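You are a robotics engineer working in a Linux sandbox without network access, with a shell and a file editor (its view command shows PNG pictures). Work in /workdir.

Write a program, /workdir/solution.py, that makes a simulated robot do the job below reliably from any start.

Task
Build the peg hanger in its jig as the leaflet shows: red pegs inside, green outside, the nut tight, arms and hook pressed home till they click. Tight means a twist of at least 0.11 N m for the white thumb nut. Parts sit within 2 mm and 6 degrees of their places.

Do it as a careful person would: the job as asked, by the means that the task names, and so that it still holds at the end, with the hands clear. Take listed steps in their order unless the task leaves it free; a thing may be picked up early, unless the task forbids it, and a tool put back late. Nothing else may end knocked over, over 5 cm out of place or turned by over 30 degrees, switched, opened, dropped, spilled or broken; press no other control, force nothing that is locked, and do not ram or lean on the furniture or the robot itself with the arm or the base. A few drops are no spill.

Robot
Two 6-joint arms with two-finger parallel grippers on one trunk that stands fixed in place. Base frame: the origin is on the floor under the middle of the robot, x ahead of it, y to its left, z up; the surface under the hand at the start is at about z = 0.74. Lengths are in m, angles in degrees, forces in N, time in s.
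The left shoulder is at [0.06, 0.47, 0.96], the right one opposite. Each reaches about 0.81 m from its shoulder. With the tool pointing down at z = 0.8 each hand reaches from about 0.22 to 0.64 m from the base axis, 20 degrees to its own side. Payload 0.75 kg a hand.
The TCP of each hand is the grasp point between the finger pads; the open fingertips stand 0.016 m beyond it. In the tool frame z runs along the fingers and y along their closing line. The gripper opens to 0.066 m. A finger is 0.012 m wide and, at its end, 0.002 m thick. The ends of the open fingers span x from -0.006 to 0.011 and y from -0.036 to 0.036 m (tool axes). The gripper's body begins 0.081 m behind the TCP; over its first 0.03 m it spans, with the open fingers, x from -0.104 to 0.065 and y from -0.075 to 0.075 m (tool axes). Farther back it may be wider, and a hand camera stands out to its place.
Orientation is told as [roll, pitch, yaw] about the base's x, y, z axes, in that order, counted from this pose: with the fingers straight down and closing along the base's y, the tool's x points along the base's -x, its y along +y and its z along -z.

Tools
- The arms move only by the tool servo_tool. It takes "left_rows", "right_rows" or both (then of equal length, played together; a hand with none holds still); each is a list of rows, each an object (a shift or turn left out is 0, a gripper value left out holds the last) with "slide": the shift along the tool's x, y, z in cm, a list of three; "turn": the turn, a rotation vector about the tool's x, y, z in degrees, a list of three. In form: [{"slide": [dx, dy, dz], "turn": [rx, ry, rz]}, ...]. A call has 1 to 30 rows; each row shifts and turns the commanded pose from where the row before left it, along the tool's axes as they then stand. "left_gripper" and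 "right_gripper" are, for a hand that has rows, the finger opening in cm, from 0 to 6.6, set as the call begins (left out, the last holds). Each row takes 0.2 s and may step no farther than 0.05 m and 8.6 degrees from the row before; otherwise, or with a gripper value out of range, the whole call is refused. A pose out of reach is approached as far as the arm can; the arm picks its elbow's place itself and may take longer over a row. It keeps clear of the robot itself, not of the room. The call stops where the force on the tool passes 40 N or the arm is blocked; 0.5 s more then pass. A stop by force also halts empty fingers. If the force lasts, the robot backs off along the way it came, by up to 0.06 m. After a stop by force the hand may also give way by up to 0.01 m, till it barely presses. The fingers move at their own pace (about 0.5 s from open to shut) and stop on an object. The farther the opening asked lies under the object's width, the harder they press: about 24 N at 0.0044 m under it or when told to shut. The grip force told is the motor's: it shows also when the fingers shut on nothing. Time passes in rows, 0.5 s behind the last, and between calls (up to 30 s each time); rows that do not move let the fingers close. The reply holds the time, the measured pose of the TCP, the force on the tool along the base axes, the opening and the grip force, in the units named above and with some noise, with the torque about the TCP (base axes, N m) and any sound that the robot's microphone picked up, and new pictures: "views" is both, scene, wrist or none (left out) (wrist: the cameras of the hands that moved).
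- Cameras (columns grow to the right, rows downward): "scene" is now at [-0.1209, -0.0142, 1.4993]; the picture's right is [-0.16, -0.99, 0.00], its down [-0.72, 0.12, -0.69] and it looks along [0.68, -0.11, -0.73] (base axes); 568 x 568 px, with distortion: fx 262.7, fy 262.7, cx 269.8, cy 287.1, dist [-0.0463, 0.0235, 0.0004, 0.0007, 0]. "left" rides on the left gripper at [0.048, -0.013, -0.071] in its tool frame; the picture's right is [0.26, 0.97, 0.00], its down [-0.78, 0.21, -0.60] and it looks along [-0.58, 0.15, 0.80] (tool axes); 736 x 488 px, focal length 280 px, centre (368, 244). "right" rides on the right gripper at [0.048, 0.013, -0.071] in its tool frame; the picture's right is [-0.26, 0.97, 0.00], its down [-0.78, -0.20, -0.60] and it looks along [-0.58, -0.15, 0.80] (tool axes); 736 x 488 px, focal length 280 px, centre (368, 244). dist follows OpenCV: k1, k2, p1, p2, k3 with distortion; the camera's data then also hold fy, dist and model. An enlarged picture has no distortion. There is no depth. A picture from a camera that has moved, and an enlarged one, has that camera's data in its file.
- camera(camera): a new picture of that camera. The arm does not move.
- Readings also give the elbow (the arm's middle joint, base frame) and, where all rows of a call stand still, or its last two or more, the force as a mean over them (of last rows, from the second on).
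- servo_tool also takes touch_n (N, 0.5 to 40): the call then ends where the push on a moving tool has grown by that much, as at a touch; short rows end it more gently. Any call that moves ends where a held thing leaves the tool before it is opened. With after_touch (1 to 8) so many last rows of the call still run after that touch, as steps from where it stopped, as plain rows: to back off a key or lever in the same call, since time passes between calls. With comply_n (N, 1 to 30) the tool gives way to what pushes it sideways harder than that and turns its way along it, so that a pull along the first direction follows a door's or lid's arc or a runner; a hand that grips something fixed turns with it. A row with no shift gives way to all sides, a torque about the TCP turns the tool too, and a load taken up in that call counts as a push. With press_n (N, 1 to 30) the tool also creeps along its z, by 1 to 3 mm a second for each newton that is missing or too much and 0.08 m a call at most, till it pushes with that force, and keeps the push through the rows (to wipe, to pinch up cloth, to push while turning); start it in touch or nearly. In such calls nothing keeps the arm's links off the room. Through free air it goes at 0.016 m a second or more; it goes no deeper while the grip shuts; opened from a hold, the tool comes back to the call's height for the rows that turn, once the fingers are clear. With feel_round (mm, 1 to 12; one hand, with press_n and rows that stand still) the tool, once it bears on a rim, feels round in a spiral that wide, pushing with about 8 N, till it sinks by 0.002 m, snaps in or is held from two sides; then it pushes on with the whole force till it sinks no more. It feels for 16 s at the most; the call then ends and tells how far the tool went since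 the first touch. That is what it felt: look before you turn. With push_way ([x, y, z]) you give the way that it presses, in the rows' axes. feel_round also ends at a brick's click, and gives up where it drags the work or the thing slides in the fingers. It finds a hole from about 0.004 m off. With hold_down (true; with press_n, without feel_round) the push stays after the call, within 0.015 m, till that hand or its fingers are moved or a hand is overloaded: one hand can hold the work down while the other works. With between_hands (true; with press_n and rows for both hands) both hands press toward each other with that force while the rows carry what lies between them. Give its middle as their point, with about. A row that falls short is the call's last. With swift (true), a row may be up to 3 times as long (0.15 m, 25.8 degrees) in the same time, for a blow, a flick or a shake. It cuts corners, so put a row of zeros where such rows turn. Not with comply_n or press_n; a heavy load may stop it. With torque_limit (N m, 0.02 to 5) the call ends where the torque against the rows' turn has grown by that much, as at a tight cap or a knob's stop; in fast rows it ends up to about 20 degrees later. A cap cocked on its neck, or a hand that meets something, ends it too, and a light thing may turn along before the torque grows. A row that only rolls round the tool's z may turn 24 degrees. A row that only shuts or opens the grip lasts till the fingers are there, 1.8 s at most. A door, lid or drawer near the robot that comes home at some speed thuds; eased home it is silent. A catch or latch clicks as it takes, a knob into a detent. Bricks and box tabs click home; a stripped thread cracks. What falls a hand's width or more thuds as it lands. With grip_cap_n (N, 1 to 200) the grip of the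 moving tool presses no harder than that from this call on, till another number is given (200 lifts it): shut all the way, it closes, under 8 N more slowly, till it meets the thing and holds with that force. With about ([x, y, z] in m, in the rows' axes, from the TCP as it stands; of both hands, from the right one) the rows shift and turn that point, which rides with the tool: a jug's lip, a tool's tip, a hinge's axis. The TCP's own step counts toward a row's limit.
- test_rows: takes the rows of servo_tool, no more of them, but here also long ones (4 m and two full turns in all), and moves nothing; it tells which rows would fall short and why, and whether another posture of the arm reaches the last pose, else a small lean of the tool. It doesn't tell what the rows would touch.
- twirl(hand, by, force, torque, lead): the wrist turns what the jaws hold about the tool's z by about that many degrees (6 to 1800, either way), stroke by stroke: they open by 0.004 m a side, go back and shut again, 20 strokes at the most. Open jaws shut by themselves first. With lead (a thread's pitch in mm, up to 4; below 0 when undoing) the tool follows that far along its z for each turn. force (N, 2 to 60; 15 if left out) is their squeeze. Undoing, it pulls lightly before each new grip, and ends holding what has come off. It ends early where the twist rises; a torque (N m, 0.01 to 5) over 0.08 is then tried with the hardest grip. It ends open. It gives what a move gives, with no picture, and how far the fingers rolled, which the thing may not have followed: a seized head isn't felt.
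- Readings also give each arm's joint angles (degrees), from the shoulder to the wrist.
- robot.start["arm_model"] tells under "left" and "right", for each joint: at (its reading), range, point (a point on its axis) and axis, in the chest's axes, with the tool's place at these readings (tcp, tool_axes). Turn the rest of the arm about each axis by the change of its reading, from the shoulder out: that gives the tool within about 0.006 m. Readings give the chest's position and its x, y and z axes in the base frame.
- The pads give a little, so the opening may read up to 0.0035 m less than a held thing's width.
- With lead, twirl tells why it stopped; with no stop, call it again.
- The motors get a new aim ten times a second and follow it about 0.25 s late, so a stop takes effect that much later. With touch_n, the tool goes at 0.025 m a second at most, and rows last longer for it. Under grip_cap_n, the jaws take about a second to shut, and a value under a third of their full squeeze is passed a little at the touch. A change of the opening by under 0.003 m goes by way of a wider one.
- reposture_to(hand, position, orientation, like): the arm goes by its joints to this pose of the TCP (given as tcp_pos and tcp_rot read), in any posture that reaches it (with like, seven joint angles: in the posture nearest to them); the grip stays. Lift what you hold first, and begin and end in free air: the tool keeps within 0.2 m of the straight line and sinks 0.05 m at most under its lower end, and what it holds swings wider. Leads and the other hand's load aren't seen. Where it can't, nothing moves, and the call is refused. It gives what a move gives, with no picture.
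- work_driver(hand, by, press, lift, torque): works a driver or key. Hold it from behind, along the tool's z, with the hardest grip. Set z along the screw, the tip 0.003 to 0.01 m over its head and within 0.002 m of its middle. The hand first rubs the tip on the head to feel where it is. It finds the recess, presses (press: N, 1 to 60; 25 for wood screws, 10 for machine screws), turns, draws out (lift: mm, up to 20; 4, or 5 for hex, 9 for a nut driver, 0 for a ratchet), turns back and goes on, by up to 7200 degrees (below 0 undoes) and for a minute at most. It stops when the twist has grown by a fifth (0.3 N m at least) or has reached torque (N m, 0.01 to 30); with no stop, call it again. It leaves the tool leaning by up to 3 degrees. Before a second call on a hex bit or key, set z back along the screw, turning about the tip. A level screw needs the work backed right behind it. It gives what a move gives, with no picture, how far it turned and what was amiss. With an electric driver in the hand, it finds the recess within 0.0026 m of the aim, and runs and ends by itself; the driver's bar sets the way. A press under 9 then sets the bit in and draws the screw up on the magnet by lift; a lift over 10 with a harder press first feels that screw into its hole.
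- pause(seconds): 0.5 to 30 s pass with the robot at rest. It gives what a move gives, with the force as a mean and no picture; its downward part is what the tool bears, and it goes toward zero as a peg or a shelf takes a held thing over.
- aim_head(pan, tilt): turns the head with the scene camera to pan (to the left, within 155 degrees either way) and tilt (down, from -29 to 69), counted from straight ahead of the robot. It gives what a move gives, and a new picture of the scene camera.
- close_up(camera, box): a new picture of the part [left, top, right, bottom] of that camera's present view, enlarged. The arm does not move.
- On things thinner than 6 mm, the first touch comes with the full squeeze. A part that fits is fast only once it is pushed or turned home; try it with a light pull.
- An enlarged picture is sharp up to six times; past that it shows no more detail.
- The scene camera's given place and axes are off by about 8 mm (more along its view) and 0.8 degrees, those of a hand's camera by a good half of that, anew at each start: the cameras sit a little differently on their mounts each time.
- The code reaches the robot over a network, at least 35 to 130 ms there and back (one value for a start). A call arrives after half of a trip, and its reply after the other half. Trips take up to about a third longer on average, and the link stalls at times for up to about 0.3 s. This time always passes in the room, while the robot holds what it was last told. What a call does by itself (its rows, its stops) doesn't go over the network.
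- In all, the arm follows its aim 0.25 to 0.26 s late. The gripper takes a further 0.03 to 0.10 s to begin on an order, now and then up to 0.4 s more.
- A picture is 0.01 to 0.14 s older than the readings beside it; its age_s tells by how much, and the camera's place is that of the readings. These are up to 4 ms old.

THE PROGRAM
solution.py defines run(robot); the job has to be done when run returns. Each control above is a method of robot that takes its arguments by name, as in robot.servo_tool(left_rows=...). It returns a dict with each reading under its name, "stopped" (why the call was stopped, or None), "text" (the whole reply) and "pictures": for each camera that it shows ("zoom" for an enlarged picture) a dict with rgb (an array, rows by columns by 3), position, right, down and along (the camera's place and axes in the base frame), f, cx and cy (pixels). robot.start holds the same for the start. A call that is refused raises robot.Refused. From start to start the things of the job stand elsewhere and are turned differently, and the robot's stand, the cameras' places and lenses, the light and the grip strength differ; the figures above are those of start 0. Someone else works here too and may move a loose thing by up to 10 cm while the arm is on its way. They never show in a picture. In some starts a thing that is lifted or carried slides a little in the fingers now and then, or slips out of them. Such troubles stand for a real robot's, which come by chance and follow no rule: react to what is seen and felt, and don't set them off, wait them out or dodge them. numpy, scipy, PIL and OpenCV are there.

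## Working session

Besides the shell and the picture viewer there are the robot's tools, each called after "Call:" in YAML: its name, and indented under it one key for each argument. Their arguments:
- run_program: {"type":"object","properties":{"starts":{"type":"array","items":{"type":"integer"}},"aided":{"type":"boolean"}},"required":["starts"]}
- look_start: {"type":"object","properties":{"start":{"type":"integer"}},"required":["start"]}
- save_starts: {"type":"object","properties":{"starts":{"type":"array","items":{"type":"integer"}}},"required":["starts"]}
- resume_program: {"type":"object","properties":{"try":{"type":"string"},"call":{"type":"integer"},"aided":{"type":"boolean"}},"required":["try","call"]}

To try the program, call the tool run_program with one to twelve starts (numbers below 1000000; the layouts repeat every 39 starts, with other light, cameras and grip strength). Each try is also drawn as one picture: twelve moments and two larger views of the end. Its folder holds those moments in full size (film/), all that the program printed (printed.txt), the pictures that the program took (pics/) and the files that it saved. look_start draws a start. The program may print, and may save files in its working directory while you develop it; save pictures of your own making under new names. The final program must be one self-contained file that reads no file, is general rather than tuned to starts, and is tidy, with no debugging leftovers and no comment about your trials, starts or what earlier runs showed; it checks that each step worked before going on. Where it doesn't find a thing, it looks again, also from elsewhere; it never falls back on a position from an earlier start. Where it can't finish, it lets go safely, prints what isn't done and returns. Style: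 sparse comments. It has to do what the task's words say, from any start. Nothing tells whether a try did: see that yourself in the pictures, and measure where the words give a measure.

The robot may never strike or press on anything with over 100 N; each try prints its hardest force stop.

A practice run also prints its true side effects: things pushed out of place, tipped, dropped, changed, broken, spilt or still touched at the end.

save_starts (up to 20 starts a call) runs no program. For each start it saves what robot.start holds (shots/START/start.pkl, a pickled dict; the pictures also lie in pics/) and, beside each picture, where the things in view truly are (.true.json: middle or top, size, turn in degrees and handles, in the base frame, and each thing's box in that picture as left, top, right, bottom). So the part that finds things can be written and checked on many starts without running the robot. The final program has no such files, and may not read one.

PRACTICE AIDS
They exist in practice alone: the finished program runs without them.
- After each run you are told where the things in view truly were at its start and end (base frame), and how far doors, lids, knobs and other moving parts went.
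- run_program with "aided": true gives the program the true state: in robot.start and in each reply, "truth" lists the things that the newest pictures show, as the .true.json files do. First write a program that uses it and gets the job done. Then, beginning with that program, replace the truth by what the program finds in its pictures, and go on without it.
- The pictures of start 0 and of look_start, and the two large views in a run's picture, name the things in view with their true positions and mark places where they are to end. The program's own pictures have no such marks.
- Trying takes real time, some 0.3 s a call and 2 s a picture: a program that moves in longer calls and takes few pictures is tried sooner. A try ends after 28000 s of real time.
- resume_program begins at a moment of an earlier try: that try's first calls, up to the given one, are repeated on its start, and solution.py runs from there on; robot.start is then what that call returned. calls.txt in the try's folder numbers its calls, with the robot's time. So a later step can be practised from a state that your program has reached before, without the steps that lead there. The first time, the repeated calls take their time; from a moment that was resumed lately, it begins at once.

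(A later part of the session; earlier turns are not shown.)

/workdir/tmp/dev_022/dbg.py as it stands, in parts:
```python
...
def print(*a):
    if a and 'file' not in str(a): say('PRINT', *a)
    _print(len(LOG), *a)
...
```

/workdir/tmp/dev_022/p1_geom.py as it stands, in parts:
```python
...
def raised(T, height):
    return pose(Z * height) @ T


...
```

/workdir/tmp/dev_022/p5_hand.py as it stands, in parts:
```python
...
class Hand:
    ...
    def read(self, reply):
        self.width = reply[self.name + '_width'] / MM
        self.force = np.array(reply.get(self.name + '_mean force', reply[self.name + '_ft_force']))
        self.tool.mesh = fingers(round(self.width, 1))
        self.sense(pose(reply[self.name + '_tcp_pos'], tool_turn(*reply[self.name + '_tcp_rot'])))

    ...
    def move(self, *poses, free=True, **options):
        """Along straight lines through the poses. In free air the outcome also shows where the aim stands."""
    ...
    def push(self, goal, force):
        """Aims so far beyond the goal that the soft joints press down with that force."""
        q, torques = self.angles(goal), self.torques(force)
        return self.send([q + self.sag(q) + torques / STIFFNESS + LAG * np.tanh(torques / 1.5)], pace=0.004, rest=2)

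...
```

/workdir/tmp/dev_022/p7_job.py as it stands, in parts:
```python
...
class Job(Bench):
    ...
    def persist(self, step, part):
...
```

```bash
cd /workdir/dev; cat p1_geom.py p3_things.py; cat dbg.py mk.py e0.py e10.py
```

```text
from collections import namedtuple
from contextlib import suppress
from functools import lru_cache
from itertools import product

import cv2
import numpy as np
from scipy.linalg import block_diag
from scipy.spatial import ConvexHull
from scipy.spatial.transform import Rotation

MM = 0.001
DEG = np.pi / 180
X, Y, Z = np.eye(3)


# ---------------------------------------------------------------- poses

def pose(place=(0, 0, 0), turn=None):
    T = np.eye(4)
    T[:3, 3] = place
    if turn is not None:
        T[:3, :3] = turn
    return T


def rot(vector):
    return cv2.Rodrigues(np.asarray(vector, float))[0]


def rotvec(R):
    return Rotation.from_matrix(R[:3, :3]).as_rotvec()


def inv(T):
    return pose(-T[:3, :3].T @ T[:3, 3], T[:3, :3].T)


def carry(T, points):
    return np.asarray(points) @ T[:3, :3].T + T[:3, 3]


def nudge(T, step):
    """T shifted, and turned about its own origin, along its parent's axes."""
    return pose(T[:3, 3] + step[:3], rot(step[3:]) @ T[:3, :3])


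def gap(A, B):
    """The step that nudges B onto A."""
    return np.r_[A[:3, 3] - B[:3, 3], rotvec(A[:3, :3] @ B[:3, :3].T)]


def norm(v):
    return np.linalg.norm(v, axis=-1)


def unit(v):
    return v / (norm(v)[..., None] + 1e-12)


def wrap(angle, period=2 * np.pi):
    return (angle + period / 2) % period - period / 2


def heading(v):
    return np.arctan2(v[1], v[0])


def flat(place, yaw=0.0):
    return pose(place, rot(Z * yaw))


def raised(T, height):
    return pose(Z * height) @ T


def between(a, b):
    """The shortest turn that takes direction a to direction b."""
    axis = np.cross(a, b)
    if norm(axis) < 1e-6:
        axis = 1e-9 * np.cross(a, np.eye(3)[abs(a).argmin()])
    return rot(axis / norm(axis) * np.arctan2(norm(axis), a @ b))


def slant(a, b=Z):
    return np.arccos(np.clip(a @ b, -1, 1))


def lever(p):
    """Maps a step about the point p to the same step about the origin."""
    return np.block([[np.eye(3), np.cross(np.eye(3), p)], [np.zeros((3, 3)), np.eye(3)]])


def spread(shift, turn):
    """The covariance of a step, from its deviations in mm and degrees."""
    return np.diag(np.r_[np.ones(3) * shift * MM, np.ones(3) * turn * DEG] ** 2)


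def rolling(axis, turn):
    """The covariance of a turn about one axis."""
    return block_diag(np.zeros((3, 3)), np.outer(axis, axis) * (turn * DEG) ** 2)


# ---------------------------------------------------------------- meshes (sizes in mm)

def loft(loops, closed=False):
    """A solid through loops of equal length: capped, or joined into a ring."""
    loops = np.asarray(loops, float)
    m, n = loops.shape[:2]
    faces = []
    for i in range(m if closed else m - 1):
        a, b = i * n, (i + 1) % m * n
        for j in range(n):
            k = (j + 1) % n
            faces += [(a + j, a + k, b + k), (a + j, b + k, b + j)]
    if not closed:
        last = (m - 1) * n
        for j in range(1, n - 1):
            faces += [(0, j + 1, j), (last, last + j, last + j + 1)]
    points, faces = loops.reshape(-1, 3), np.array(faces)
    if np.linalg.det(points[faces]).sum() < 0:
        faces = faces[:, ::-1]
    return points, faces


def lathe(profile, at=(0, 0), closed=False, n=24):
    a = (np.arange(n) + 0.5) * 2 * np.pi / n
    scale = 2 ** 0.5 if n == 4 else 2 / (1 + np.cos(np.pi / n))
    return loft([np.c_[at[0] + scale * r * np.cos(a), at[1] + scale * r * np.sin(a), np.full(n, z)]
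                 for r, z in profile], closed)


def stack(*layers):
    """A solid through rectangles (x0, x1, y0, y1, z)."""
    return loft([[(x0, y0, z), (x1, y0, z), (x1, y1, z), (x0, y1, z)] for x0, x1, y0, y1, z in layers])


def box(x0, x1, y0, y1, z0, z1):
    return stack((x0, x1, y0, y1, z0), (x0, x1, y0, y1, z1))


def tube(path, radius, n=16):
    """A round bar along a path of (x, z) points."""
    path = np.array([(x, 0, z) for x, z in path], float)
    side = np.cross(Y, unit(np.gradient(path, axis=0)))
    a = np.arange(n)[:, None] * 2 * np.pi / n
    return loft([p + radius * (np.cos(a) * s + np.sin(a) * Y) for p, s in zip(path, side)])


def spun(solid, degrees):
    return solid[0] @ rot(Z * degrees * DEG).T, solid[1]


class Mesh:
    """Solids with their edges; those under `hiding` only cover what lies behind them."""

    def __init__(self, *solids, hiding=(), rough=0.15):
        self.rough = rough * MM
        points, faces, edges = [], [], {}
        for i, (p, f) in enumerate([*solids, *hiding]):
            for face in f + sum(map(len, points)):
                if i < len(solids):
                    for a, b in zip(face, np.roll(face, 1)):
                        edges.setdefault((min(a, b), max(a, b)), []).append(len(faces))
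                faces.append(face)
            points.append(p * MM)
        self.points, self.faces = np.vstack(points), np.array(faces)
        a, b, c = self.points[self.faces].transpose(1, 0, 2)
        self.normals = unit(np.cross(b - a, c - a) * 1e6)
        self.offsets = (self.normals * a).sum(1)
        self.edges = np.array(list(edges), int).reshape(-1, 2)
        self.beside = np.array(list(edges.values()), int).reshape(-1, 2)
        self.sharp = self.normals[self.beside].prod(1).sum(1) < np.cos(28 * DEG)
        self.middle = (self.points.min(0) + self.points.max(0)) / 2
        self.radius = norm(self.points - self.middle).max()
        self.blocks = []
        for p in points:
            low, high = p.min(0), p.max(0)
            middle, half = (low + high) / 2, (high - low) / 2
            self.blocks.append((middle, half, half[0] * (norm((p - middle)[:, :2]).max() < 1.1 * half[:2].min())))
        self.skin = self.dotted(0.006)

    def dotted(self, spacing):
        """Points spread over the surface."""
        corners = self.points[self.faces]
        area = norm(np.cross(corners[:, 1] - corners[:, 0], corners[:, 2] - corners[:, 0]))
        corners = np.repeat(corners, np.minimum(np.ceil(2 * area / spacing ** 2), 200).astype(int), 0)
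        shares = np.random.default_rng(0).dirichlet([0.5] * 3, len(corners))
        points = np.vstack([self.points, (corners * shares[..., None]).sum(1)])
        return points[np.unique(np.floor(points / spacing), axis=0, return_index=True)[1]]

    def distance(self, points):
        """From each point to the nearest of the boxes and cylinders that hold the solids."""
        middle, half, rounding = map(np.array, zip(*self.blocks))
        out = abs(points[:, None] - middle) - half
        side = out[..., :2] + rounding[:, None]
        side = norm(np.maximum(side, 0)) + np.minimum(side.max(-1), 0) - rounding
        up = out[..., 2]
        return (np.hypot(np.maximum(side, 0), np.maximum(up, 0)) + np.minimum(np.maximum(side, up), 0)).min(1)


# ---------------------------------------------------------------- the things

def ring(x):
    return lathe([(11.9, 0), (11.9, 8.8), (8.9, 8.8), (7.75, 7.5), (7.75, 0)], (x, 0), True)


def around(solid):
    return [spun(solid, angle) for angle in (0, 90, 180, 270)]


def finger(side, width):
    def layer(x0, x1, inner, outer, z):
        return x0, x1, side * (width / 2 + inner), side * (width / 2 + outer), z

    waist = layer(-18, 17.5, 4.55, 22, -30)
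    bulge = loft([[(17.8 + 9.8 * np.cos(a), side * (width / 2 + y), -49.6 + 9.8 * np.sin(a))
                   for a in np.arange(12) * np.pi / 6] for y in (6.6, 25.6)])
    return (stack(layer(-1.8, 8.2, 0, 1.65, 16), waist), bulge, stack(waist, layer(-26, 22, 7, 26, -57)),
            stack(layer(-17, 19, 7, 26, -57), layer(-17, 19, 9, 26, -81)))


@lru_cache(maxsize=99)
def fingers(width):
    left, right = finger(1, width), finger(-1, width)
    return Mesh(left[0], right[0], hiding=left[1:] + right[1:])


LOOP = [(0, 32.6), (0, 33.7), (3.5, 40)]
LOOP += [(21.8 * np.cos(a), 65.4 + 21.8 * np.sin(a)) for a in np.linspace(-56, 204, 22) * DEG]
SOCKET = lathe([(10.4, -12.5), (10.4, 0), (7.9, 0), (6.7, -1.4), (6.7, -12.5)], (20, 0), True, 4)

HUB = Mesh(lathe([(33, -15.4), (33, -12.5)], n=40), *around(SOCKET), lathe([(5.9, -12.5), (5.9, 45.5), (4.45, 48)]))
JIG = Mesh(box(-120, 120, -120, 120, -91, -74.5), box(-30, 30, -30, 30, -74.5, -16),
           *around(box(94, 102, -11.7, 11.7, -74.5, -0.5)))
BOARD = Mesh(box(-125, 125, -130, 130, -9, 0), box(58.5, 66.5, -120, 120, 0, 11.5),
             *[lathe([(10.2, 0), (10.2, 4.6), (7.4, 4.6), (7.4, 0)], (-16, y), True, 4) for y in (-90, -30, 30, 90)],
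             *[lathe([(5, 0), (5, 8)], (-80, y), n=12) for y in (0, 80)])
RACK = Mesh(box(-100, 100, -120, 120, -75, -67),
            *[box(x - 18, x + 18, *span) for x in (-50, 30)
              for span in ((-110, 110, -6, 0), (-110, -100, -67, -6), (100, 110, -67, -6))])
ARM = Mesh(box(-6.35, 42.2, -6.35, 6.35, 0, 8.8), box(61.8, 94.2, -6.35, 6.35, 0, 8.8), ring(52), ring(104),
           box(-6.35, 6.35, -6.35, 6.35, -12, 0))
DISC = Mesh(lathe([(6.4, 0), (27.7, 0), (27.7, 8.8), (24.7, 11), (6.4, 11)], closed=True, n=40))
NUT = Mesh(lathe([(6.4, 0), (13.4, 0), (13.4, 12.6), (6.4, 12.6)], closed=True), rough=0.3)
PEG = Mesh(lathe([(10.8, 0), (10.8, 9), (8.85, 11.6)]), lathe([(7.05, -10.4), (7.05, 0)]),
           stack((-4, 4, -2.9, 2.9, -58.3), (-4, 4, -5.4, 5.4, -47.6), (-4, 4, -5.7, 5.7, -10.4)))
HOOK = Mesh(lathe([(9.55, 0), (9.55, 19.8), (4.1, 25.1)]), lathe([(3.6, 24.8), (3.6, 33.7)], n=16), tube(LOOP, 3.6))
HOOK.blocks[2:] = [(np.array([x, 0, z]) * MM, np.full(3, 3.6 * MM), 3.6 * MM) for x, z in LOOP]
PALM = Mesh(box(-30, 30, -75, 75, -111, -81), box(22, 65, -24, 24, -92, -60), box(-104, -30, -23, 23, -135, -81),
            box(-32, 32, -30, 30, -225, -111))
GROUND = Mesh(box(200, 1000, -1000, 1000, -40, 0), box(-300, 215, -700, 700, -40, 92))


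class Pinch:
    """A place to grip: how far the fingertips pass its centre, and the lines to close along (none if it is round)."""

    def __init__(self, centre, width, depth, *lines):
        self.centre, self.width, self.depth, self.lines = np.array(centre) * MM, width, depth * MM, lines


class Kind:
    """A sort of part: how it can lie, the pinch that it is fitted by, and those that it is passed on by."""

    def __init__(self, mesh, weight, downs, pinch, *spares):
        self.mesh, self.pinch, self.spares = mesh, pinch, spares or (pinch,)
        self.tip = Z * mesh.points[:, 2].min()
        planes = ConvexHull(mesh.points).equations
        heights = -planes @ np.r_[np.array(weight) * MM, 1]
        faces = [planes[(heights - 0.1 * planes[:, :3] @ down).argmin()] for down in downs]
        self.rests = [pose(-Z * face[3], between(face[:3], -Z)) for face in faces]


ARMS = Kind(ARM, (44, 0, 3), (-Z, Z, Y, -Y), Pinch((24, 0, 4.5), 12.6, 6, Y),
            Pinch((78, 0, 4.4), 12.6, 5, Y), Pinch((78, 0, 4.4), 8.8, 5, Z))
DISCS = Kind(DISC, (0, 0, 5), (-Z, Z), Pinch((0, 0, 5), 56, 3.5))
NUTS = Kind(NUT, (0, 0, 6), (-Z, X), Pinch((0, 0, 7), 28, 4.5), Pinch((0, 0, 6.3), 12.6, -4, Z))
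PEGS = Kind(PEG, (0, 0, -12), (X, Y, -Z, Z), Pinch((0, 0, 6), 21.8, 4.5), Pinch((0, 0, -30), 9.5, 4))
HOOKS = Kind(HOOK, (0, 0, 35), (-Z, Y, -Y, X, -X, *product((0.8, -0.8), (0.6, -0.6), [0])),
             Pinch((0, 0, 12), 19, 7, Y, X), Pinch((21.8, 0, 65.4), 7.2, 3), Pinch((-21.8, 0, 65.4), 7.2, 3))


# ======== dev only
import pickle, time, os
np.set_printoptions(precision=1, suppress=True, linewidth=220)
LOG, OUT, T0 = [], open('trace.txt', 'w'), time.time()
def say(*a):
    _print('%4d' % len(LOG), *a, file=OUT); OUT.flush()
def show6(d): return '%s mm %s deg' % (d[:3] / MM, d[3:] / DEG)
class Logged:
    def __init__(s, robot): s.r = robot; s.start = robot.start; s.Refused = getattr(robot, 'Refused', Exception)
    def __getattr__(s, name):
        def f(**kw):
            t = time.time(); r = getattr(s.r, name)(**kw)
            LOG.append(dict(name=name, kw=kw, wall=time.time() - t, reply={k: (v if k != 'pictures' else {c: {a: b for a, b in p.items() if a != 'rgb'} for c, p in v.items()}) for k, v in r.items()}))
            odd = [k + ': ' + str(v) for k, v in r.items() if k not in s.start and 'mean force' not in k and 'allow a turn' not in k and k != 'truth']
            if name not in ('camera', 'close_up') and (odd or r['stopped']): say('   !!', name, odd, r['stopped'])
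            return r
        return f
_track = track
def track(pic, camera, body, bodies, riders=(), slacks=()):
    TRIED.clear(); before, G = body.belief.relative(body, camera)
    TRACKS.append(dict(n=len(LOG), wood=pic.wood, cov=G @ body.belief.cov @ G.T, body=item(body, camera), riders=[item(b, camera) for b in riders], others=[item(b, camera) for b in bodies if b is not body and b not in riders]))
    fit = _track(pic, camera, body, bodies, riders, slacks)
    T, G = body.belief.relative(body, camera)
    say('   see', pic.source, body.name, None if fit is None else round(fit, 2), show6(gap(T, before)), ('TRIED ' + str(TRIED)) if len(TRIED) > 1 else '')
    TRACKS[-1].update(fit=fit, after=T)
    if not hasattr(pic, 'seen'): pic.seen = []
    pic.seen.append((body, fit)); PENDING[:] = [pic, camera, list(bodies), len(LOG)]
    draw()
    return fit
PENDING, TRACKS, TRIED = [], [], []
_solve = Sighting.solve
def solve(s, *a):
    f = _solve(s, *a); TRIED.append(f and round(float(f), 2)); return f
Sighting.solve = solve
_spot = Bench.spot
def spot(s, part, pic, hand):
    TRIED.clear(); t = time.time(); fit, T = _spot(s, part, pic, hand)
    say('SPOT', part.name, hand and hand.name, round(fit, 2), *(() if T is None else (carry(T, part.mesh.middle) / MM, 'up', T[2, :3] * 10)), TRIED, round(time.time() - t, 1)); return fit, T
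Bench.spot = spot
_print = print
def print(*a):
    if a and 'file' not in str(a): say('PRINT', *a)
    _print(len(LOG), *a)
def item(b, camera): return b.name, MESHES.get(id(b.mesh)) or ('fingers', WIDTHS.get(id(b.mesh))), inv(camera.world) @ b.world, b.colour
def draw():
    pic, camera, bodies, n = PENDING
    bodies = [b for b, _ in pic.seen] + [b for b in bodies if all(b is not c for c, _ in pic.seen)]
    pic.scene = [(b.mesh, inv(camera.world) @ b.world, b.colour) for b in bodies]; SCENES[n] = ([(b.name, b.mesh is b.mesh and (MESHES.get(id(b.mesh)) or ('fingers', WIDTHS.get(id(b.mesh)))), T, c) for b, (m, T, c) in zip(bodies, pic.scene)], [f for _, f in pic.seen], pic.wood)
SCENES, WIDTHS = {}, {}
MESHES = {id(v): k for k, v in list(globals().items()) if isinstance(v, Mesh)}
_fingers = fingers
def fingers(w):
    m = _fingers(w); WIDTHS[id(m)] = w; return m
_snap = Bench.snap
def snap(s, hand, *a):
    p = _snap(s, hand, *a); p.source = hand.name if hand else 'scene'; return p
Bench.snap = snap
def wrap_hand(name):
    f = getattr(Hand, name)
    def g(s, *a, **k):
        q0 = s.joints.q; r = f(s, *a, **k)
        if name == 'send': LOG[-1].update(hand=s.name, aim=s.aim.copy(), q=s.joints.q.copy(), q0=q0, sag=s.sag(s.joints.q)); return r
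        d = gap(s.tool.world, a[-1]) if name in ('move', 'push') else -s.miss(a[0], a[1] if len(a) > 1 else np.zeros(3)) if name == 'settle' else None
        say(s.name, name, r if name == 'settle' else '', 'at', s.tool.place / MM, '' if d is None else 'err ' + show6(d), 'w %.1f' % s.width, 'F', s.force, 'Tz %.2f' % (np.array(LOG[-1]['reply'].get(s.name + '_ft_torque', Z * 0)) @ s.tool.world[:3, 2]), ('asked ' + str(a[0][:3] / MM)) if name == 'trim' else '')
        return r
    setattr(Hand, name, g)
for n_ in ('send', 'move', 'settle', 'push', 'grip', 'trim'): wrap_hand(n_)
_take = Job.take_nut
def take_nut(s, hand, squeeze):
    roll = _take(s, hand, squeeze); z = hand.tool.place[2]
    def g(*turns, **k):
        r = roll(*turns, **k); say('ROLL', squeeze, 'turn %.0f' % ((hand.joints.q[5] + STROKE / 2) / DEG), 'rise %.1f' % ((hand.tool.place[2] - z) / MM), 'err', show6(-hand.miss(s.spindle(hand, hand.joints.q[5]), Z * 0.014)), 'w %.1f' % hand.width, 'twist %.2f' % r[0], r[1]); return r
    return g
Job.take_nut = take_nut
def truth(job):
    for b in job.things:
        W = b.world; say('  est', b.name, carry(W, b.mesh.middle) / MM, 'yaw %.1f tilt %.1f' % (heading(W[:3, 0]) / DEG, slant(W[:3, 2]) / DEG))
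    for h in job.hands: say('  ', h.name, 'offsets', h.joints.offsets / DEG, 'mount', show6(gap(h.camera.local, h.mount)))
def run(robot):
    r = Logged(robot); job = restore(r) if CKPT else Job(r)
    try: main(job)
    except (Trouble, Mishap) as trouble:
        print('Stopped', trouble); job.let_go()
    except Exception:
        import traceback; say(traceback.format_exc()); print(traceback.format_exc().splitlines()[-1])
    finally:
        truth(job); say('wall', time.time() - T0, 'cpu', time.process_time())
        pickle.dump((LOG, SCENES, {k: v for k, v in robot.start.items()}), open('log.pkl', 'wb')); pickle.dump(TRACKS, open('tracks.pkl', 'wb'))

def tell(name, plan, part):
    cost, hand, hold, pinch, goal = plan[:5]
    say('PLAN', name, type(plan).__name__, round(cost, 1), hand and hand.name, *(() if hand is None else ('at', part.place / MM, 'w', pinch.width, 'pick lean %.0f yaw %.0f' % (slant(-(part.world @ hold)[:3, 2]) / DEG, heading(-(part.world @ hold)[:3, 0]) / DEG), 'goal', goal[:3, 3] / MM, 'yaw %.0f' % (heading(goal[:3, 0]) / DEG), 'lean %.0f' % (slant(-(goal @ hold)[:3, 2]) / DEG))))
def dump(j, name):
    F = j.belief.frames; ix = lambda f: None if f is None else F.index(f)
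    pickle.dump(dict(start=j.robot.start, frames=[(ix(f.parent), f.local, {k: v for k, v in vars(f).items() if isinstance(v, (int, float, bool, str))}) for f in F], pinches=[(p.kind.pinch, *p.kind.spares).index(p.pinch) for p in j.parts], origins=[(ix(p.origin[0]), *p.origin[1:]) for p in j.parts], cov=j.belief.cov, things=[ix(t) for t in j.things], wood=j.wood, todo=[ix(t) for t in j.todo],
                     hands=[(h.aim, ix(h.held), h.joints.q, h.joints.offsets) for h in j.hands]), open(name + '.ckpt', 'wb'))
    say('CKPT', name)
def restore(r):
    s = pickle.load(open(CKPT, 'rb')); now = r.start; r.start = s['start']; j = Job(r); F = j.belief.frames; at = lambda i: None if i is None else F[i]
    for f, (p, local, extra) in zip(F, s['frames']): f.parent, f.local = at(p), local; vars(f).update(extra)
    j.belief.cov, j.things, j.wood = s['cov'], [F[i] for i in s['things']], s['wood']
    j.todo = [F[i] for i in s['todo']]
    for p, k in zip(j.parts, s.get('pinches', [])): p.pinch = (p.kind.pinch, *p.kind.spares)[k]
    for p, o in zip(j.parts, s.get('origins', [])): p.origin = (F[o[0]], *o[1:])
    for h, (aim, held, q, offsets) in zip(j.hands, s['hands']):
        h.aim, h.held, h.joints.q, h.joints.offsets = aim, at(held), q, offsets; h.joints.correct(0)
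        if 'left_width' in now: h.read(now)
    return j
CKPT = None
_height = Seat.height
def height(s, part):
    h = _height(s, part); T = inv(s.world) @ part.world
    say('REL', part.name, 'tip', (carry(T, part.kind.tip) - part.kind.tip) / MM, 'turn', rotvec(T) / DEG); return h
Seat.height = height
def announce(cls, name):
    f = getattr(cls, name)
    def g(s, *a, **k):
        if name in ('fit', 'withdraw', 'tighten', 'inspect'): dump(s, 'c%04d' % len(LOG))
        say('>>', name.upper(), *[getattr(x, 'name', '') for x in a])
        r = f(s, *a, **k)
        return r
    setattr(cls, name, g)
for n_ in ('fit', 'pick', 'lay', 'enter', 'click', 'lower', 'tighten', 'find', 'hunt', 'review', 'withdraw', 'set_down', 'discover', 'hand_over', 'vouch', 'inspect', 'seize'): announce(Job, n_)
_pick = Job.pick
def pick(s, part, way):
    tell(part.name, way, part); return _pick(s, part, way)
Job.pick = pick
import sys,glob
src=''.join(open(f).read() for f in sorted(glob.glob('/workdir/dev/p[0-9]_*.py')))
if len(sys.argv)>1: src+=open('/workdir/dev/dbg.py').read()+open('/workdir/dev/%s.py'%sys.argv[1]).read()
open('/workdir/solution.py','w').write(src); compile(src,'solution.py','exec'); print(src.count('\n'),'lines')
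def main(j):
    j.build()
def which(j):
    for s in range(20):
        try: st = pickle.load(open('/workdir/shots/%d/start.pkl' % s, 'rb'))
        except Exception: continue
        if norm(np.array(st['left_tcp_pos']) - j.robot.start['left_tcp_pos']) + norm(np.array(st['right_tcp_pos']) - j.robot.start['right_tcp_pos']) < 0.003: return s
def lay2(j, hand, goal, v):
    part = hand.held
    j.travel(hand, raised(goal, 0.025) @ inv(part.local)); j.regard(hand)
    tool = goal @ inv(part.local)
    hand.move(raised(tool, 0.005 + (0.005 if v == 2 else 0)), pace=0.012, rest=1)
    hand.settle(raised(tool, 0.004 + (0.005 if v == 2 else 0)), part.local[:3, 3], across=4, up=2)
    if v == 0: hand.move(raised(tool, -0.002), pace=0.004, free=False, rest=1)
    if v in (3, 5): hand.push(tool, force=1.5)
    if v == 4: hand.push(tool, force=4)
    if v == 5: hand.push(hand.tool.world, force=0)
    gapz = (part.place[2] - goal[2, 3]) / MM; p0 = hand.tool.place
    j.regard(hand); tilt = slant(part.world[:3, 2]) / DEG
    lying = pose(np.r_[part.place[:2], goal[2, 3]], goal[:3, :3])
    hand.held = None
    part.put(j.table, inv(j.table.world) @ lying, spread([3, 3, 0.3], [0.4, 0.4, 4])); part.rise = 0.025
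    hand.grip(part.pinch.width + 10, 3); d = (hand.tool.place - p0) / MM
    f1 = j.look(hand, [part])[0]
    hand.move(raised(hand.tool.world, 0.09), pace=0.015)
    f2 = j.look(hand, [part])[0]
    say('RESULT', v, 'gap %.1f tilt %.1f' % (gapz, tilt), 'moved', d, f1, f2)
    return (f2 or 0) > 0.7
def main(j):
    s = which(j); v = (3, 4, 5)[s % 3]; say('START', s, 'variant', v)
    j.survey(); part = j.hook; j.find(part)
    way = j.best_relay(part, j.onward(part, j.seat_for(part)), -0.15); goal = way.goal
    for k in range(20):
        j.pick(part, way)
        if not lay2(j, way.hand, goal, v): break
        way = way._replace(hold=way.hold)
    j.park(*j.hands)
    if k < 19: print('fell in cycle', k, 'variant', v); j.todo = [part]; j.persist(j.fit, part); print('fitted')
```

```bash
cd /workdir/dev; cat p2_vision.py p4_belief.py
```

```text
# ---------------------------------------------------------------- pictures

OTHER, PURPLE, WHITE, RED, GREEN, BLACK, WOOD = range(7)


def ramp(value, low, high):
    return np.clip((value - low) / (high - low), 0, 1)


class Picture:
    def __init__(self, data, wood=None):
        rgb = np.asarray(data['rgb'], np.uint8)
        self.f, self.centre = data['f'], np.array([data['cx'], data['cy']], float)
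        if data.get('dist') is not None:
            K = np.array([[self.f, 0, data['cx']], [0, data.get('fy', self.f), data['cy']], [0, 0, 1]])
            straight = K.copy()
            straight[1, 1] = self.f
            rgb = cv2.undistort(rgb, K, np.array(data['dist'], float), None, straight)
        self.size = np.array(rgb.shape[1::-1])
        u, _, v = np.linalg.svd(np.array([data['right'], data['down'], data['along']]).T)
        self.told = pose(data['position'], u @ v)
        self.rgb = cv2.GaussianBlur(rgb.astype(np.float32), (0, 0), 0.8)
        self.wood = self.wood_colour() if wood is None else wood
        self.colours = self.classify()
        self.cache = {}

    def wood_colour(self):
        px = self.rgb[::4, ::4].reshape(-1, 3) + 1
        r, g, b = px.T
        woody = (r > 60) & (r < 250) & (g > 0.55 * r) & (g < 0.9 * r) & (b < 0.85 * g) & (b > 0.25 * r)
        return np.median(px[woody], 0) if woody.sum() > 200 else np.array([180.0, 125.0, 80.0])

    def classify(self):
        """How much each pixel looks like each colour, judged against the wood in the same light."""
        r, g, b = self.rgb.transpose(2, 0, 1) + 4
        wr, wg, wb = self.wood + 4
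        blue, red = np.log(b / g * wg / wb), np.log(r / g * wg / wr)
        light = np.log(np.maximum(np.maximum(r / wr, g / wg), 0.6 * b / wb))
        maps = np.zeros(r.shape + (7,), np.float32)
        tint = red + 0.6 * blue
        maps[..., PURPLE] = ramp(tint, 0.05, 0.25) * ramp(blue - red, 0.05, 0.25) * ramp(blue, 0.35, 0.55)
        maps[..., RED] = ramp(tint, 0.3, 0.55) * ramp(red - blue, -0.15, 0.1)
        maps[..., GREEN] = ramp(-tint, 0.22, 0.45)
        maps[..., BLACK] = ramp(-light, 0.6, 1.1) * (1 - maps.max(-1))
        maps[..., WHITE] = (ramp(blue - red, 0.12, 0.4) * ramp(np.log(b / wb), -1.0, 0.0)
                            * ramp(-blue, -0.6, -0.45) * ramp(red, -0.6, -0.45))
        return maps

    def blurred(self, colour, width):
        if (colour, width) not in self.cache:
            self.cache[colour, width] = cv2.GaussianBlur(self.colours[..., colour], (0, 0), 0.6 * width)
        return self.cache[colour, width]

    def project(self, points):
        return self.centre + self.f * points[..., :2] / np.maximum(points[..., 2:], 1e-3)

    def rays(self, pixels):
        return np.c_[(pixels - self.centre) / self.f, np.ones(len(pixels))]

    def holds(self, pixels, margin=0):
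        return ((pixels >= margin) & (pixels < self.size - margin)).all(-1)

    def sees(self, mesh, T):
        middle = carry(T, mesh.middle)
        low, high = -self.centre / self.f, (self.size - self.centre) / self.f
        walls = unit(np.array([[1, 0, -low[0]], [0, 1, -low[1]], [-1, 0, high[0]], [0, -1, high[1]]]))
        return (walls @ middle > -mesh.radius).all()


def cast(rays, scene):
    """Depth, index in the scene and normal of what each ray meets first."""
    depth, hit, normal = np.full(len(rays), 9.0), np.full(len(rays), -1), np.zeros((len(rays), 3))
    for i, (mesh, T, _) in enumerate(scene):
        near = np.nonzero(norm(np.cross(unit(rays), carry(T, mesh.middle))) < mesh.radius)[0]
        front = mesh.normals @ inv(T)[:3, 3] > mesh.offsets
        if not len(near) or not front.any():
            continue
        a, b, c = carry(T, mesh.points)[mesh.faces[front]].transpose(1, 0, 2)
        d = rays[near]
        inside = (d @ np.cross(a, b).T <= 0) & (d @ np.cross(b, c).T <= 0) & (d @ np.cross(c, a).T <= 0)
        ray, face = np.nonzero(inside)
        n = (mesh.normals[front] @ T[:3, :3].T)[face]
        z = (n * a[face]).sum(1) / np.minimum((n * d[ray]).sum(1), -1e-9)
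        order = np.argsort(-z)
        order = order[(z[order] > 0) & (z[order] < depth[near[ray[order]]])]
        k = near[ray[order]]
        depth[k], hit[k], normal[k] = z[order], i, n[order]
    return depth, hit, normal


class Edges:
    """Points on the edges that a scene of (mesh, pose in the camera, colour) should show."""

    def __init__(self, pic, scene, wanted, spacing=6.0):
        rows = []
        for i in wanted:
            mesh, T, _ = scene[i]
            front = (mesh.normals @ inv(T)[:3, 3] > mesh.offsets)[mesh.beside]
            ends = carry(T, mesh.points)[mesh.edges]
            ids = np.nonzero(((front[:, 0] != front[:, 1]) | (mesh.sharp & front[:, 0]))
                             & (ends[:, :, 2].min(1) > 0.008))[0]
            px = pic.project(ends[ids])
            length = np.minimum(norm(px[:, 1] - px[:, 0]), 900) + 1e-6
            marks = np.arange(spacing / 2, length.sum(), spacing)
            k = np.searchsorted(np.cumsum(length), marks)
            t = 1 - (np.cumsum(length)[k] - marks) / length[k]
            a, b = ends[ids[k]].transpose(1, 0, 2)
            rows.append(np.c_[np.full(len(k), i), ids[k], t, a + t[:, None] * (b - a), unit(px[k, 1] - px[k, 0])])
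        rows = np.vstack(rows) if rows else np.zeros((0, 8))
        rows = rows[pic.holds(pic.project(rows[:, 3:6]), 4)]
        px, across = pic.project(rows[:, 3:6]), rows[:, [7, 6]] * [1, -1]
        depth, hit, normal = cast(pic.rays(np.vstack([px, px - 1.5 * across, px + 1.5 * across])), scene)
        depth, hit, normal = depth.reshape(3, -1), hit.reshape(3, -1), normal.reshape(3, -1, 3)
        colours = np.array([c for _, _, c in scene] + [OTHER])[hit[1:]]
        z, own = rows[:, 5], rows[:, 0].astype(int)
        shown = (depth[0] > z - 0.0006) & (hit[1:] == own).any(0)
        shown &= ((hit[1:] == own) | (depth[1:] > z - 0.002)).all(0)
        shown &= ((colours[0] != colours[1]) | ((normal[1] * normal[2]).sum(1) < np.cos(28 * DEG))
                  | (abs(depth[1] - depth[2]) > 0.005))
        self.item, self.edge, self.along = own[shown], rows[shown, 1].astype(int), rows[shown, 2]
        self.points, self.pixels, self.across = rows[shown, 3:6], px[shown], across[shown]
        self.colours = colours[:, shown]
        self.outline = self.colours[0] != self.colours[1]
        self.shaded = (self.colours == WHITE) & (normal[1:, shown] @ pic.told[2, :3] < 0.5)
        self.grazed = self.shaded & (abs((normal[1:, shown] * unit(self.points)).sum(-1)) < 0.47)
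        self.telling = self.outline | (self.shaded[0] != self.shaded[1])

    def search(self, pic, reach):
        """Scores how well each place within `reach` pixels across an edge looks like that edge."""
        n = len(self.item)
        self.steps = np.arange(-reach - 1, reach + 2)
        line = self.pixels[:, None] - 0.5 + np.arange(-reach - 4, reach + 5)[:, None] * self.across[:, None]
        side = self.across[:, None, ::-1] * [1.5, -1.5]
        maps = [(line + k * side).astype(np.float32) for k in (0, -1, 1)]
        rgb = sum(cv2.remap(pic.rgb, m, None, cv2.INTER_LINEAR, borderMode=cv2.BORDER_REPLICATE) for m in maps) / 3
        at = np.clip(np.rint(line).astype(int), 0, pic.size - 1)
        first, second = (pic.colours[at[..., 1], at[..., 0], c[:, None]] for c in self.colours)
        contrast = norm(rgb[:, 4:-2] - rgb[:, 2:-4]) / (norm(rgb[:, 3:-3]) + 60)
        tinted = ~np.isin(self.colours, (OTHER, WOOD))
        rise = (tinted[0, :, None] * (first[:, :-6] - first[:, 6:])
                + tinted[1, :, None] * (second[:, 6:] - second[:, :-6]))
        inside = np.maximum(tinted[0, :, None] * first[:, :-6], tinted[1, :, None] * second[:, 6:])
        match = np.where(self.outline[:, None], 0.12 + np.maximum(ramp(rise, 0.0, 0.6), 0.35 * inside),
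                         0.5 * np.minimum(first[:, :-6], first[:, 6:]))
        match[~tinted.any(0)] = 0.5
        lit = np.where(self.shaded[0, :, None], second[:, 6:], first[:, :-6])
        crease = self.telling & ~self.outline
        match[crease] = 0.12 + 0.7 * lit[crease]
        dim = self.shaded.any(0) & ~crease
        match[dim] = 0.4 + 0.15 * match[dim]
        mid, before, after = contrast[:, 1:-1], contrast[:, :-2], contrast[:, 2:]
        peak = (mid >= before) & (mid > after)
        self.offsets = self.steps[1:-1] + peak * 0.5 * (before - after) / np.minimum(before - 2 * mid + after, -1e-9)
        self.scores = peak * match[:, 1:-1] * ramp(mid, 0.012, 0.07)
        return n

    def match(self, expected, width):
        """The best-looking edge near each expected offset, and its weight."""
        weights = self.scores / (1 + ((self.offsets - expected[:, None]) / width[:, None]) ** 2)
        k = weights.argmax(1)[:, None]
        return np.take_along_axis(self.offsets, k, 1)[:, 0], np.take_along_axis(self.scores, k, 1)[:, 0]

    def slopes(self, pic):
        """Pixels moved across the edge for each metre that its point moves along the camera's axes."""
        p, n = self.points, self.across
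        return pic.f / p[:, 2:] * np.c_[n, -(n * p[:, :2]).sum(1) / p[:, 2]]


def paint(pic, scene, shrink):
    """A small picture of which item of the scene covers each pixel."""
    labels = np.full(tuple(pic.size[::-1] // shrink), -1, np.int16)
    for i in np.argsort([-norm(carry(T, mesh.middle)) for mesh, T, _ in scene]):
        mesh, T, _ = scene[i]
        corners = carry(T, mesh.points)[mesh.faces[mesh.normals @ inv(T)[:3, 3] > mesh.offsets]]
        corners = corners[corners[:, :, 2].min(1) > 0.004]
        for face in np.rint((pic.project(corners) / shrink - 0.5) * 8).astype(np.int32):
            cv2.fillConvexPoly(labels, face, int(i), shift=3)
    return labels


def likeness(pic, edges, shift, inset):
    """How well the edges, put at each set of pixels in `shift`, part the colours that they should."""
    total = 0
    for side, sign in enumerate((-1, 1)):
        for colour in set(edges.colours[side, edges.telling]) - {OTHER, WOOD}:
            for way, chosen in ((1, (edges.outline | edges.grazed[1 - side]) & ~edges.grazed[side]), (-1, edges.outline)):
                k = chosen & (edges.colours[side] == colour)
                if k.any():
                    at = (shift[:, k] + way * sign * inset * edges.across[k] - 0.5).astype(np.float32)
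                    total = total + way * cv2.remap(pic.blurred(colour, inset), at, None, cv2.INTER_LINEAR,
                                                    borderMode=cv2.BORDER_REPLICATE).sum(1)
    return total / max(1, edges.outline.sum())


def rough_fit(pic, edges, origin, cov, insets, count=1500):
    """The likeliest step of a thing about its origin, by annealed random search."""
    random = np.random.default_rng(0)
    values, vectors = np.linalg.eigh(cov)
    root = vectors * np.sqrt(np.maximum(values, 0))
    draws = 1.4 * random.normal(size=(count, 6))
    for n, inset in enumerate(insets):
        steps = draws @ root.T
        turns = Rotation.from_rotvec(steps[:, 3:]).as_matrix()
        points = (edges.points - origin) @ turns.transpose(0, 2, 1) + (origin + steps[:, :3])[:, None]
        order = np.argsort(0.006 * (draws ** 2).sum(1) - likeness(pic, edges, pic.project(points), inset))
        best, kept = steps[order[0]], draws[order[:20]]
        draws = np.vstack([kept, np.repeat(kept, 30, 0) + 0.7 * 0.6 ** n * random.normal(size=(600, 6))])
    return best


# ---------------------------------------------------------------- what is known

class Belief:
    """One Gaussian over the errors of all frames: joints, cameras and things."""

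    def __init__(self):
        self.frames, self.cov = [], np.zeros((0, 0))

    def add(self, frame, cov):
        self.frames.append(frame)
        self.cov = block_diag(self.cov, cov)
        return slice(len(self.cov) - 6, len(self.cov))

    def sway(self, frame):
        G = np.zeros((6, len(self.cov)))
        while frame is not None:
            G[:, frame.slot] = frame.basis()
            frame = frame.parent
        return G

    def relative(self, frame, viewer):
        """The frame as the viewer has it, and how each error would nudge that pose."""
        back = inv(viewer.world)
        axes = block_diag(back[:3, :3], back[:3, :3])
        return back @ frame.world, axes @ lever(-frame.world[:3, 3]) @ (self.sway(frame) - self.sway(viewer))

    def correct(self, step):
        for frame in self.frames:
            frame.correct(step[frame.slot])

    def learn(self, G, information, pull, noise):
        cross = self.cov @ G.T
        gain = cross @ np.linalg.inv(np.eye(len(G)) + information @ (G @ cross + noise))
        self.correct(gain @ pull)
        self.cov -= gain @ information @ cross.T
        self.cov = (self.cov + self.cov.T) / 2


class Frame:
    def __init__(self, belief, parent, local, cov):
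        self.belief, self.parent, self.local = belief, parent, local
        self.slot = belief.add(self, cov)

    @property
    def world(self):
        return self.local if self.parent is None else self.parent.world @ self.local

    @property
    def place(self):
        return self.world[:3, 3]

    def basis(self):
        R = np.eye(3) if self.parent is None else self.parent.world[:3, :3]
        return lever(self.place) @ block_diag(R, R)

    def correct(self, step):
        self.local = nudge(self.local, step)

    def doubt(self, cov, keep=1.0):
        self.belief.cov[self.slot] *= keep
        self.belief.cov[:, self.slot] *= keep
        self.belief.cov[self.slot, self.slot] += cov

    def put(self, parent, local, cov):
        self.parent, self.local = parent, local
        self.doubt(cov, 0.0)


class Body(Frame):
    def __init__(self, name, mesh, colour, parent, local, cov):
        super().__init__(parent.belief, parent, local, cov)
        self.name, self.mesh, self.colour, self.fast = name, mesh, colour, False

    @property
    def middle(self):
        return carry(self.world, self.mesh.middle)

    @property
    def points(self):
        return carry(self.world, self.mesh.skin)

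    @property
    def base(self):
        """The lowest of the things that it rides on, short of the table."""
        return self.parent.base if isinstance(self.parent.parent, Body) else self


class Joints(Frame):
    """An arm, whose errors are the offsets of its joint readings."""

    def __init__(self, belief, model, chest):
        used = [i for i, axis in enumerate(model['axis']) if any(axis)]
        self.pivots, axes = np.array(model['point'])[used] + chest, unit(np.array(model['axis'])[used])
        u, _, v = np.linalg.svd(np.array(model['tool_axes']).T)
        self.end = pose(np.array(model['tcp']) + chest, u @ v)
        forearm = self.pivots[4] - self.pivots[3]
        signs = np.sign([axes[0] @ Z, 1, 1, axes[3] @ forearm, 1, axes[5] @ self.end[:3, 2]])
        self.axes, self.at = signs[:, None] * axes, signs * np.array(model['at'])[used] * DEG
        self.limits = np.sort(signs[:, None] * np.array(model['range'])[used] * DEG)
        self.shoulder, self.wrist = self.pivots[1], carry(inv(self.end), self.pivots[4])
        self.links = norm(np.diff(self.pivots[[1, 2, 4]], axis=0))
        self.zero = np.zeros(6)
        self.zero = self.at - self.guess(self.end)[0]
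        self.q, self.offsets = self.at.copy(), np.zeros(6)
        super().__init__(belief, None, self.end, np.diag(np.array([1, 0.5, 0.7, 2, 2, 2]) * DEG) ** 2)

    def forward(self, q):
        """The tool's pose, and its step for each joint's turn."""
        T, axes, pivots = np.eye(4), np.zeros((6, 3)), np.zeros((6, 3))
        for i, (axis, pivot) in enumerate(zip(self.axes, self.pivots)):
            axes[i], pivots[i] = T[:3, :3] @ axis, carry(T, pivot)
            R = rot(axis * (q[i] - self.at[i]))
            T = T @ pose(pivot - R @ pivot, R)
        T = T @ self.end
        return T, np.vstack([np.cross(axes, T[:3, 3] - pivots).T, axes.T])

    def guess(self, T):
        """Near joint angles for one tool pose or many, and the reach that is left."""
        def angle(a, b, axis):
            return np.arctan2((np.cross(a, b) * axis).sum(-1), (a * b).sum(-1))

        out = T[..., :3, 3] + T[..., :3, :3] @ self.wrist - self.shoulder
        length, (upper, lower) = norm(out), self.links
        left = unit(np.cross(Z, out))
        rise = np.arcsin(out[..., 2] / length)
        first = np.arccos(np.clip((length ** 2 + upper ** 2 - lower ** 2) / (2 * length * upper), -1, 1))
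        second = np.arccos(np.clip((length ** 2 + lower ** 2 - upper ** 2) / (2 * length * lower), -1, 1))
        forearm = np.cross(left, Z) * np.cos(rise - second)[..., None] + Z * np.sin(rise - second)[..., None]
        y, z = T[..., :3, 1], T[..., :3, 2]
        hinge = unit(np.cross(forearm, z))
        q = [angle(Y, left, Z), -rise - first, first + second,
             angle(left, hinge, forearm), angle(forearm, z, hinge), angle(hinge, y, z)]
        return np.stack(q, -1) + self.zero, upper + lower - length

    def within_reach(self, T, spare):
        out = carry(T, self.wrist) - self.shoulder
        room = np.sqrt((self.links.sum() - spare) ** 2 - out[2] ** 2) - norm(out[:2])
        return pose(unit(out * [1, 1, 0]) * min(room, 0)) @ T

    def inverse(self, T):
        q = self.guess(T)[0]
        for _ in range(5):
            now, J = self.forward(q)
            q = q + np.linalg.solve(J.T @ J + 1e-6 * np.eye(6), J.T @ gap(T, now))
        return q

    def basis(self):
        return lever(self.place) @ self.jacobian

    def correct(self, step):
        self.offsets = self.offsets + step
        self.local, self.jacobian = self.forward(self.q + self.offsets)


class Sighting:
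    """The edges of a body, or of all that rides on it, fitted to a picture. `slack` is a frame and more doubt for it."""

    def __init__(self, pic, camera, body, bodies, riders=(), slack=None):
        self.pic, self.fit = pic, None
        self.frame, self.slack = slack or (body, spread(0, 0))
        belief, back = body.belief, inv(camera.world)
        self.group = [(b, inv(body.world) @ b.world) for b in riders or [body] if pic.sees(b.mesh, back @ b.world)]
        if not self.group:
            return
        self.T, self.G = belief.relative(body, camera)
        sight = carry(self.T, body.mesh.middle)
        self.noise = spread(0.12, 0.12) + block_diag(np.outer(sight, sight) * 0.003 ** 2, np.zeros((3, 3)))
        self.noise += spread(1, 0.6) * bool(riders)
        errors = belief.cov.copy()
        errors[self.frame.slot, self.frame.slot] += self.slack
        cov = self.G @ errors @ self.G.T + self.noise
        self.share = errors @ self.G.T @ np.linalg.inv(cov)
        self.others = [(b, *belief.relative(b, camera)) for b in bodies
                       if b not in (riders or [body]) and pic.sees(b.mesh, back @ b.world)]
        self.spacing = np.clip(pic.f * self.group[0][0].mesh.radius / norm(sight) / 14, 2.5, 7) * len(self.group) ** 0.5
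        self.fit = self.solve(cov, 0.5 * MM if riders else body.mesh.rough)

    def outline(self, step):
        scene = [(b.mesh, nudge(self.T, step) @ local, b.colour) for b, local in self.group]
        scene += [(b.mesh, nudge(T, G @ self.share @ step), b.colour) for b, T, G in self.others]
        edges = Edges(self.pic, scene, range(len(self.group)), self.spacing)
        slopes, own = edges.slopes(self.pic), np.array([b.colour for b, _ in self.group])[edges.item]
        swell = np.where(edges.colours[0] == own, 1, -1) * edges.outline
        return edges, np.c_[slopes, np.cross(edges.points - self.T[:3, 3] - step[:3], slopes), swell]

    def solve(self, cov, rough):
        """Gives the share of the outline that fits; None if it is out of sight."""
        x, prior = np.zeros(7), np.linalg.inv(block_diag(cov, 0.4 ** 2))
        edges, J = self.outline(x[:6])
        if edges.outline.sum() < 15:
            return None
        vague = np.sqrt(np.mean((J[:, :6] @ cov * J[:, :6]).sum(1)))
        if vague > 2:
            insets = [w for w in (12, 8, 6, 4) if w < vague] + [3, 2.5, 2]
            x[:6] = rough_fit(self.pic, edges, self.T[:3, 3], cov, insets)
        for reach in (7, 4):
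            if x.any():
                edges, J = self.outline(x[:6])
            if edges.outline.sum() < 15:
                return None
            edges.search(self.pic, reach)
            sigma = np.hypot(0.45, rough * self.pic.f / edges.points[:, 2])
            start = np.r_[x[:6], 0]
            for width in np.geomspace(reach, 1.5, 4):
                expected = J @ (x - start)
                offsets, scores = edges.match(expected, width * np.maximum(sigma, 1))
                weights = scores / (1 + ((offsets - expected) / (width * np.maximum(sigma, 1))) ** 2) ** 2
                weights *= min(1, 50 / (weights.sum() + 1e-9)) / sigma ** 2
                information, pull = J.T * weights @ J, J.T * weights @ (offsets + J @ start)
                x = np.linalg.solve(information + prior, pull)
        swell = information[:6, 6] / (information[6, 6] + prior[6, 6])
        self.information = information[:6, :6] - np.outer(swell, information[6, :6])
        self.pull, self.step = pull[:6] - swell * pull[6], x[:6]
        self.shift = np.median(abs(J[:, :6] @ self.step) * edges.points[:, 2]) * 1.5 / self.pic.f
        fit = np.mean(((abs(offsets - J @ (x - start)) < 2.5 * sigma) & (scores > 0.25))[edges.telling])
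        return fit if x @ prior @ x < 45 else min(fit, 0.49)


def seen(fit):
    return fit is not None and fit >= 0.5


def track(pic, camera, body, bodies, riders=(), slacks=()):
    """Learns from a sighting. Where it fits poorly, a clearly better one with more slack takes its place."""
    best = Sighting(pic, camera, body, bodies, riders)
    for slack in slacks:
        if best.fit is None or best.fit > 0.8:
            break
        other = Sighting(pic, camera, body, bodies, riders, slack)
        if other.fit and other.fit > max(best.fit + 0.12, 0.64 + min(10 * other.shift, 0.14)):
            best = other
    if seen(best.fit):
        best.frame.doubt(best.slack)
        body.belief.learn(best.G, best.information, best.pull, best.noise)
    return best.fit
```

```bash
cd /workdir/dev; python3 - <<'E'
s=open('p7_job.py').read()
a="        hand.move(raised(tool, -0.002), pace=0.004, free=False, rest=1)\n"
assert s.count(a)==1
s=s.replace(a,"        hand.push(tool, force=3)\n")
open('p7_job.py','w').write(s)
E
ls ../runs/022_start57/*.ckpt; cat > e11.py <<'E'
CKPT='/workdir/runs/022_start57/c0064.ckpt'
def main(j):
    j.todo=[j.hook]
    j.persist(j.fit, j.hook)
    print('done')
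E
python3 mk.py e11
```

```text
../runs/022_start57/c0064.ckpt
../runs/022_start57/c0138.ckpt
../runs/022_start57/c0191.ckpt
../runs/022_start57/c0242.ckpt
../runs/022_start57/c0297.ckpt
../runs/022_start57/c0357.ckpt
../runs/022_start57/c0416.ckpt
../runs/022_start57/c0530.ckpt
../runs/022_start57/c0564.ckpt
../runs/022_start57/c0596.ckpt
../runs/022_start57/c0630.ckpt
../runs/022_start57/c0662.ckpt
../runs/022_start57/c0693.ckpt
../runs/022_start57/c0726.ckpt
../runs/022_start57/c0765.ckpt
../runs/022_start57/c0796.ckpt
../runs/022_start57/c0798.ckpt
../runs/022_start57/c0799.ckpt
../runs/022_start57/c0800.ckpt
../runs/022_start57/c0801.ckpt
../runs/022_start57/c0802.ckpt
../runs/022_start57/c0803.ckpt
../runs/022_start57/c0804.ckpt
../runs/022_start57/c0805.ckpt
../runs/022_start57/c0806.ckpt
../runs/022_start57/c0807.ckpt
../runs/022_start57/c0808.ckpt
../runs/022_start57/c0809.ckpt
../runs/022_start57/c0810.ckpt
../runs/022_start57/c0811.ckpt
../runs/022_start57/c0812.ckpt
../runs/022_start57/c0813.ckpt
../runs/022_start57/c0814.ckpt
../runs/022_start57/c0815.ckpt
2001 lines
```

Call:
resume_program:
  try: "runs/022_start57"
  call: 64

```text
start 57: the program ran to its end; ended at 214 s after 59 calls; force stops 0; side effects: none; picture: runs/025_start57/film.png
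truly, at the start (base frame, m): white hanger arm middle [0.615, 0.254, 0.759], turned 1.0 degrees; red hanging peg middle [0.516, -0.381, 0.792], turned -92.0 degrees; green hanging peg middle [0.596, -0.383, 0.792], turned -92.0 degrees; white hanger arm middle [0.616, 0.194, 0.759], turned 1.0 degrees; red hanging peg middle [0.515, -0.431, 0.792], turned -92.0 degrees; green hanging peg middle [0.595, -0.433, 0.792], turned -92.0 degrees; white hanger arm middle [0.617, 0.134, 0.759], turned 1.0 degrees; red hanging peg middle [0.514, -0.481, 0.792], turned -92.0 degrees; green hanging peg middle [0.594, -0.483, 0.792], turned -92.0 degrees; white hanger arm middle [0.617, 0.074, 0.759], turned 1.0 degrees; red hanging peg middle [0.512, -0.531, 0.792], turned -92.0 degrees; green hanging peg middle [0.592, -0.533, 0.792], turned -92.0 degrees; purple cover disc middle [0.496, 0.242, 0.754], turned 91.0 degrees; white thumb nut middle [0.498, 0.162, 0.755], turned 91.0 degrees; purple swivel hook middle [0.499, 0.082, 0.795], turned -89.0 degrees; purple hanger hub middle [0.555, -0.15, 0.84], turned -90.0 degrees
truly, at the end (base frame, m): white hanger arm middle [0.614, 0.255, 0.759], turned 0.0 degrees; red hanging peg middle [0.516, -0.381, 0.792], turned -92.0 degrees; green hanging peg middle [0.596, -0.383, 0.792], turned -92.0 degrees; white hanger arm middle [0.615, 0.195, 0.759], turned 0.0 degrees; red hanging peg middle [0.515, -0.431, 0.792], turned -92.0 degrees; green hanging peg middle [0.595, -0.433, 0.792], turned -92.0 degrees; white hanger arm middle [0.615, 0.135, 0.759], turned 0.0 degrees; red hanging peg middle [0.514, -0.481, 0.792], turned -92.0 degrees; green hanging peg middle [0.594, -0.483, 0.792], turned -92.0 degrees; white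 hanger arm middle [0.615, 0.075, 0.759], turned 0.0 degrees; red hanging peg middle [0.512, -0.531, 0.792], turned -92.0 degrees; green hanging peg middle [0.592, -0.533, 0.792], turned -92.0 degrees; purple cover disc middle [0.496, 0.245, 0.754], turned 90.0 degrees; white thumb nut middle [0.496, 0.165, 0.755], turned 90.0 degrees; purple swivel hook middle [0.555, -0.151, 0.913], turned -91.0 degrees; purple hanger hub middle [0.555, -0.15, 0.84], turned -90.0 degrees
59 done
```

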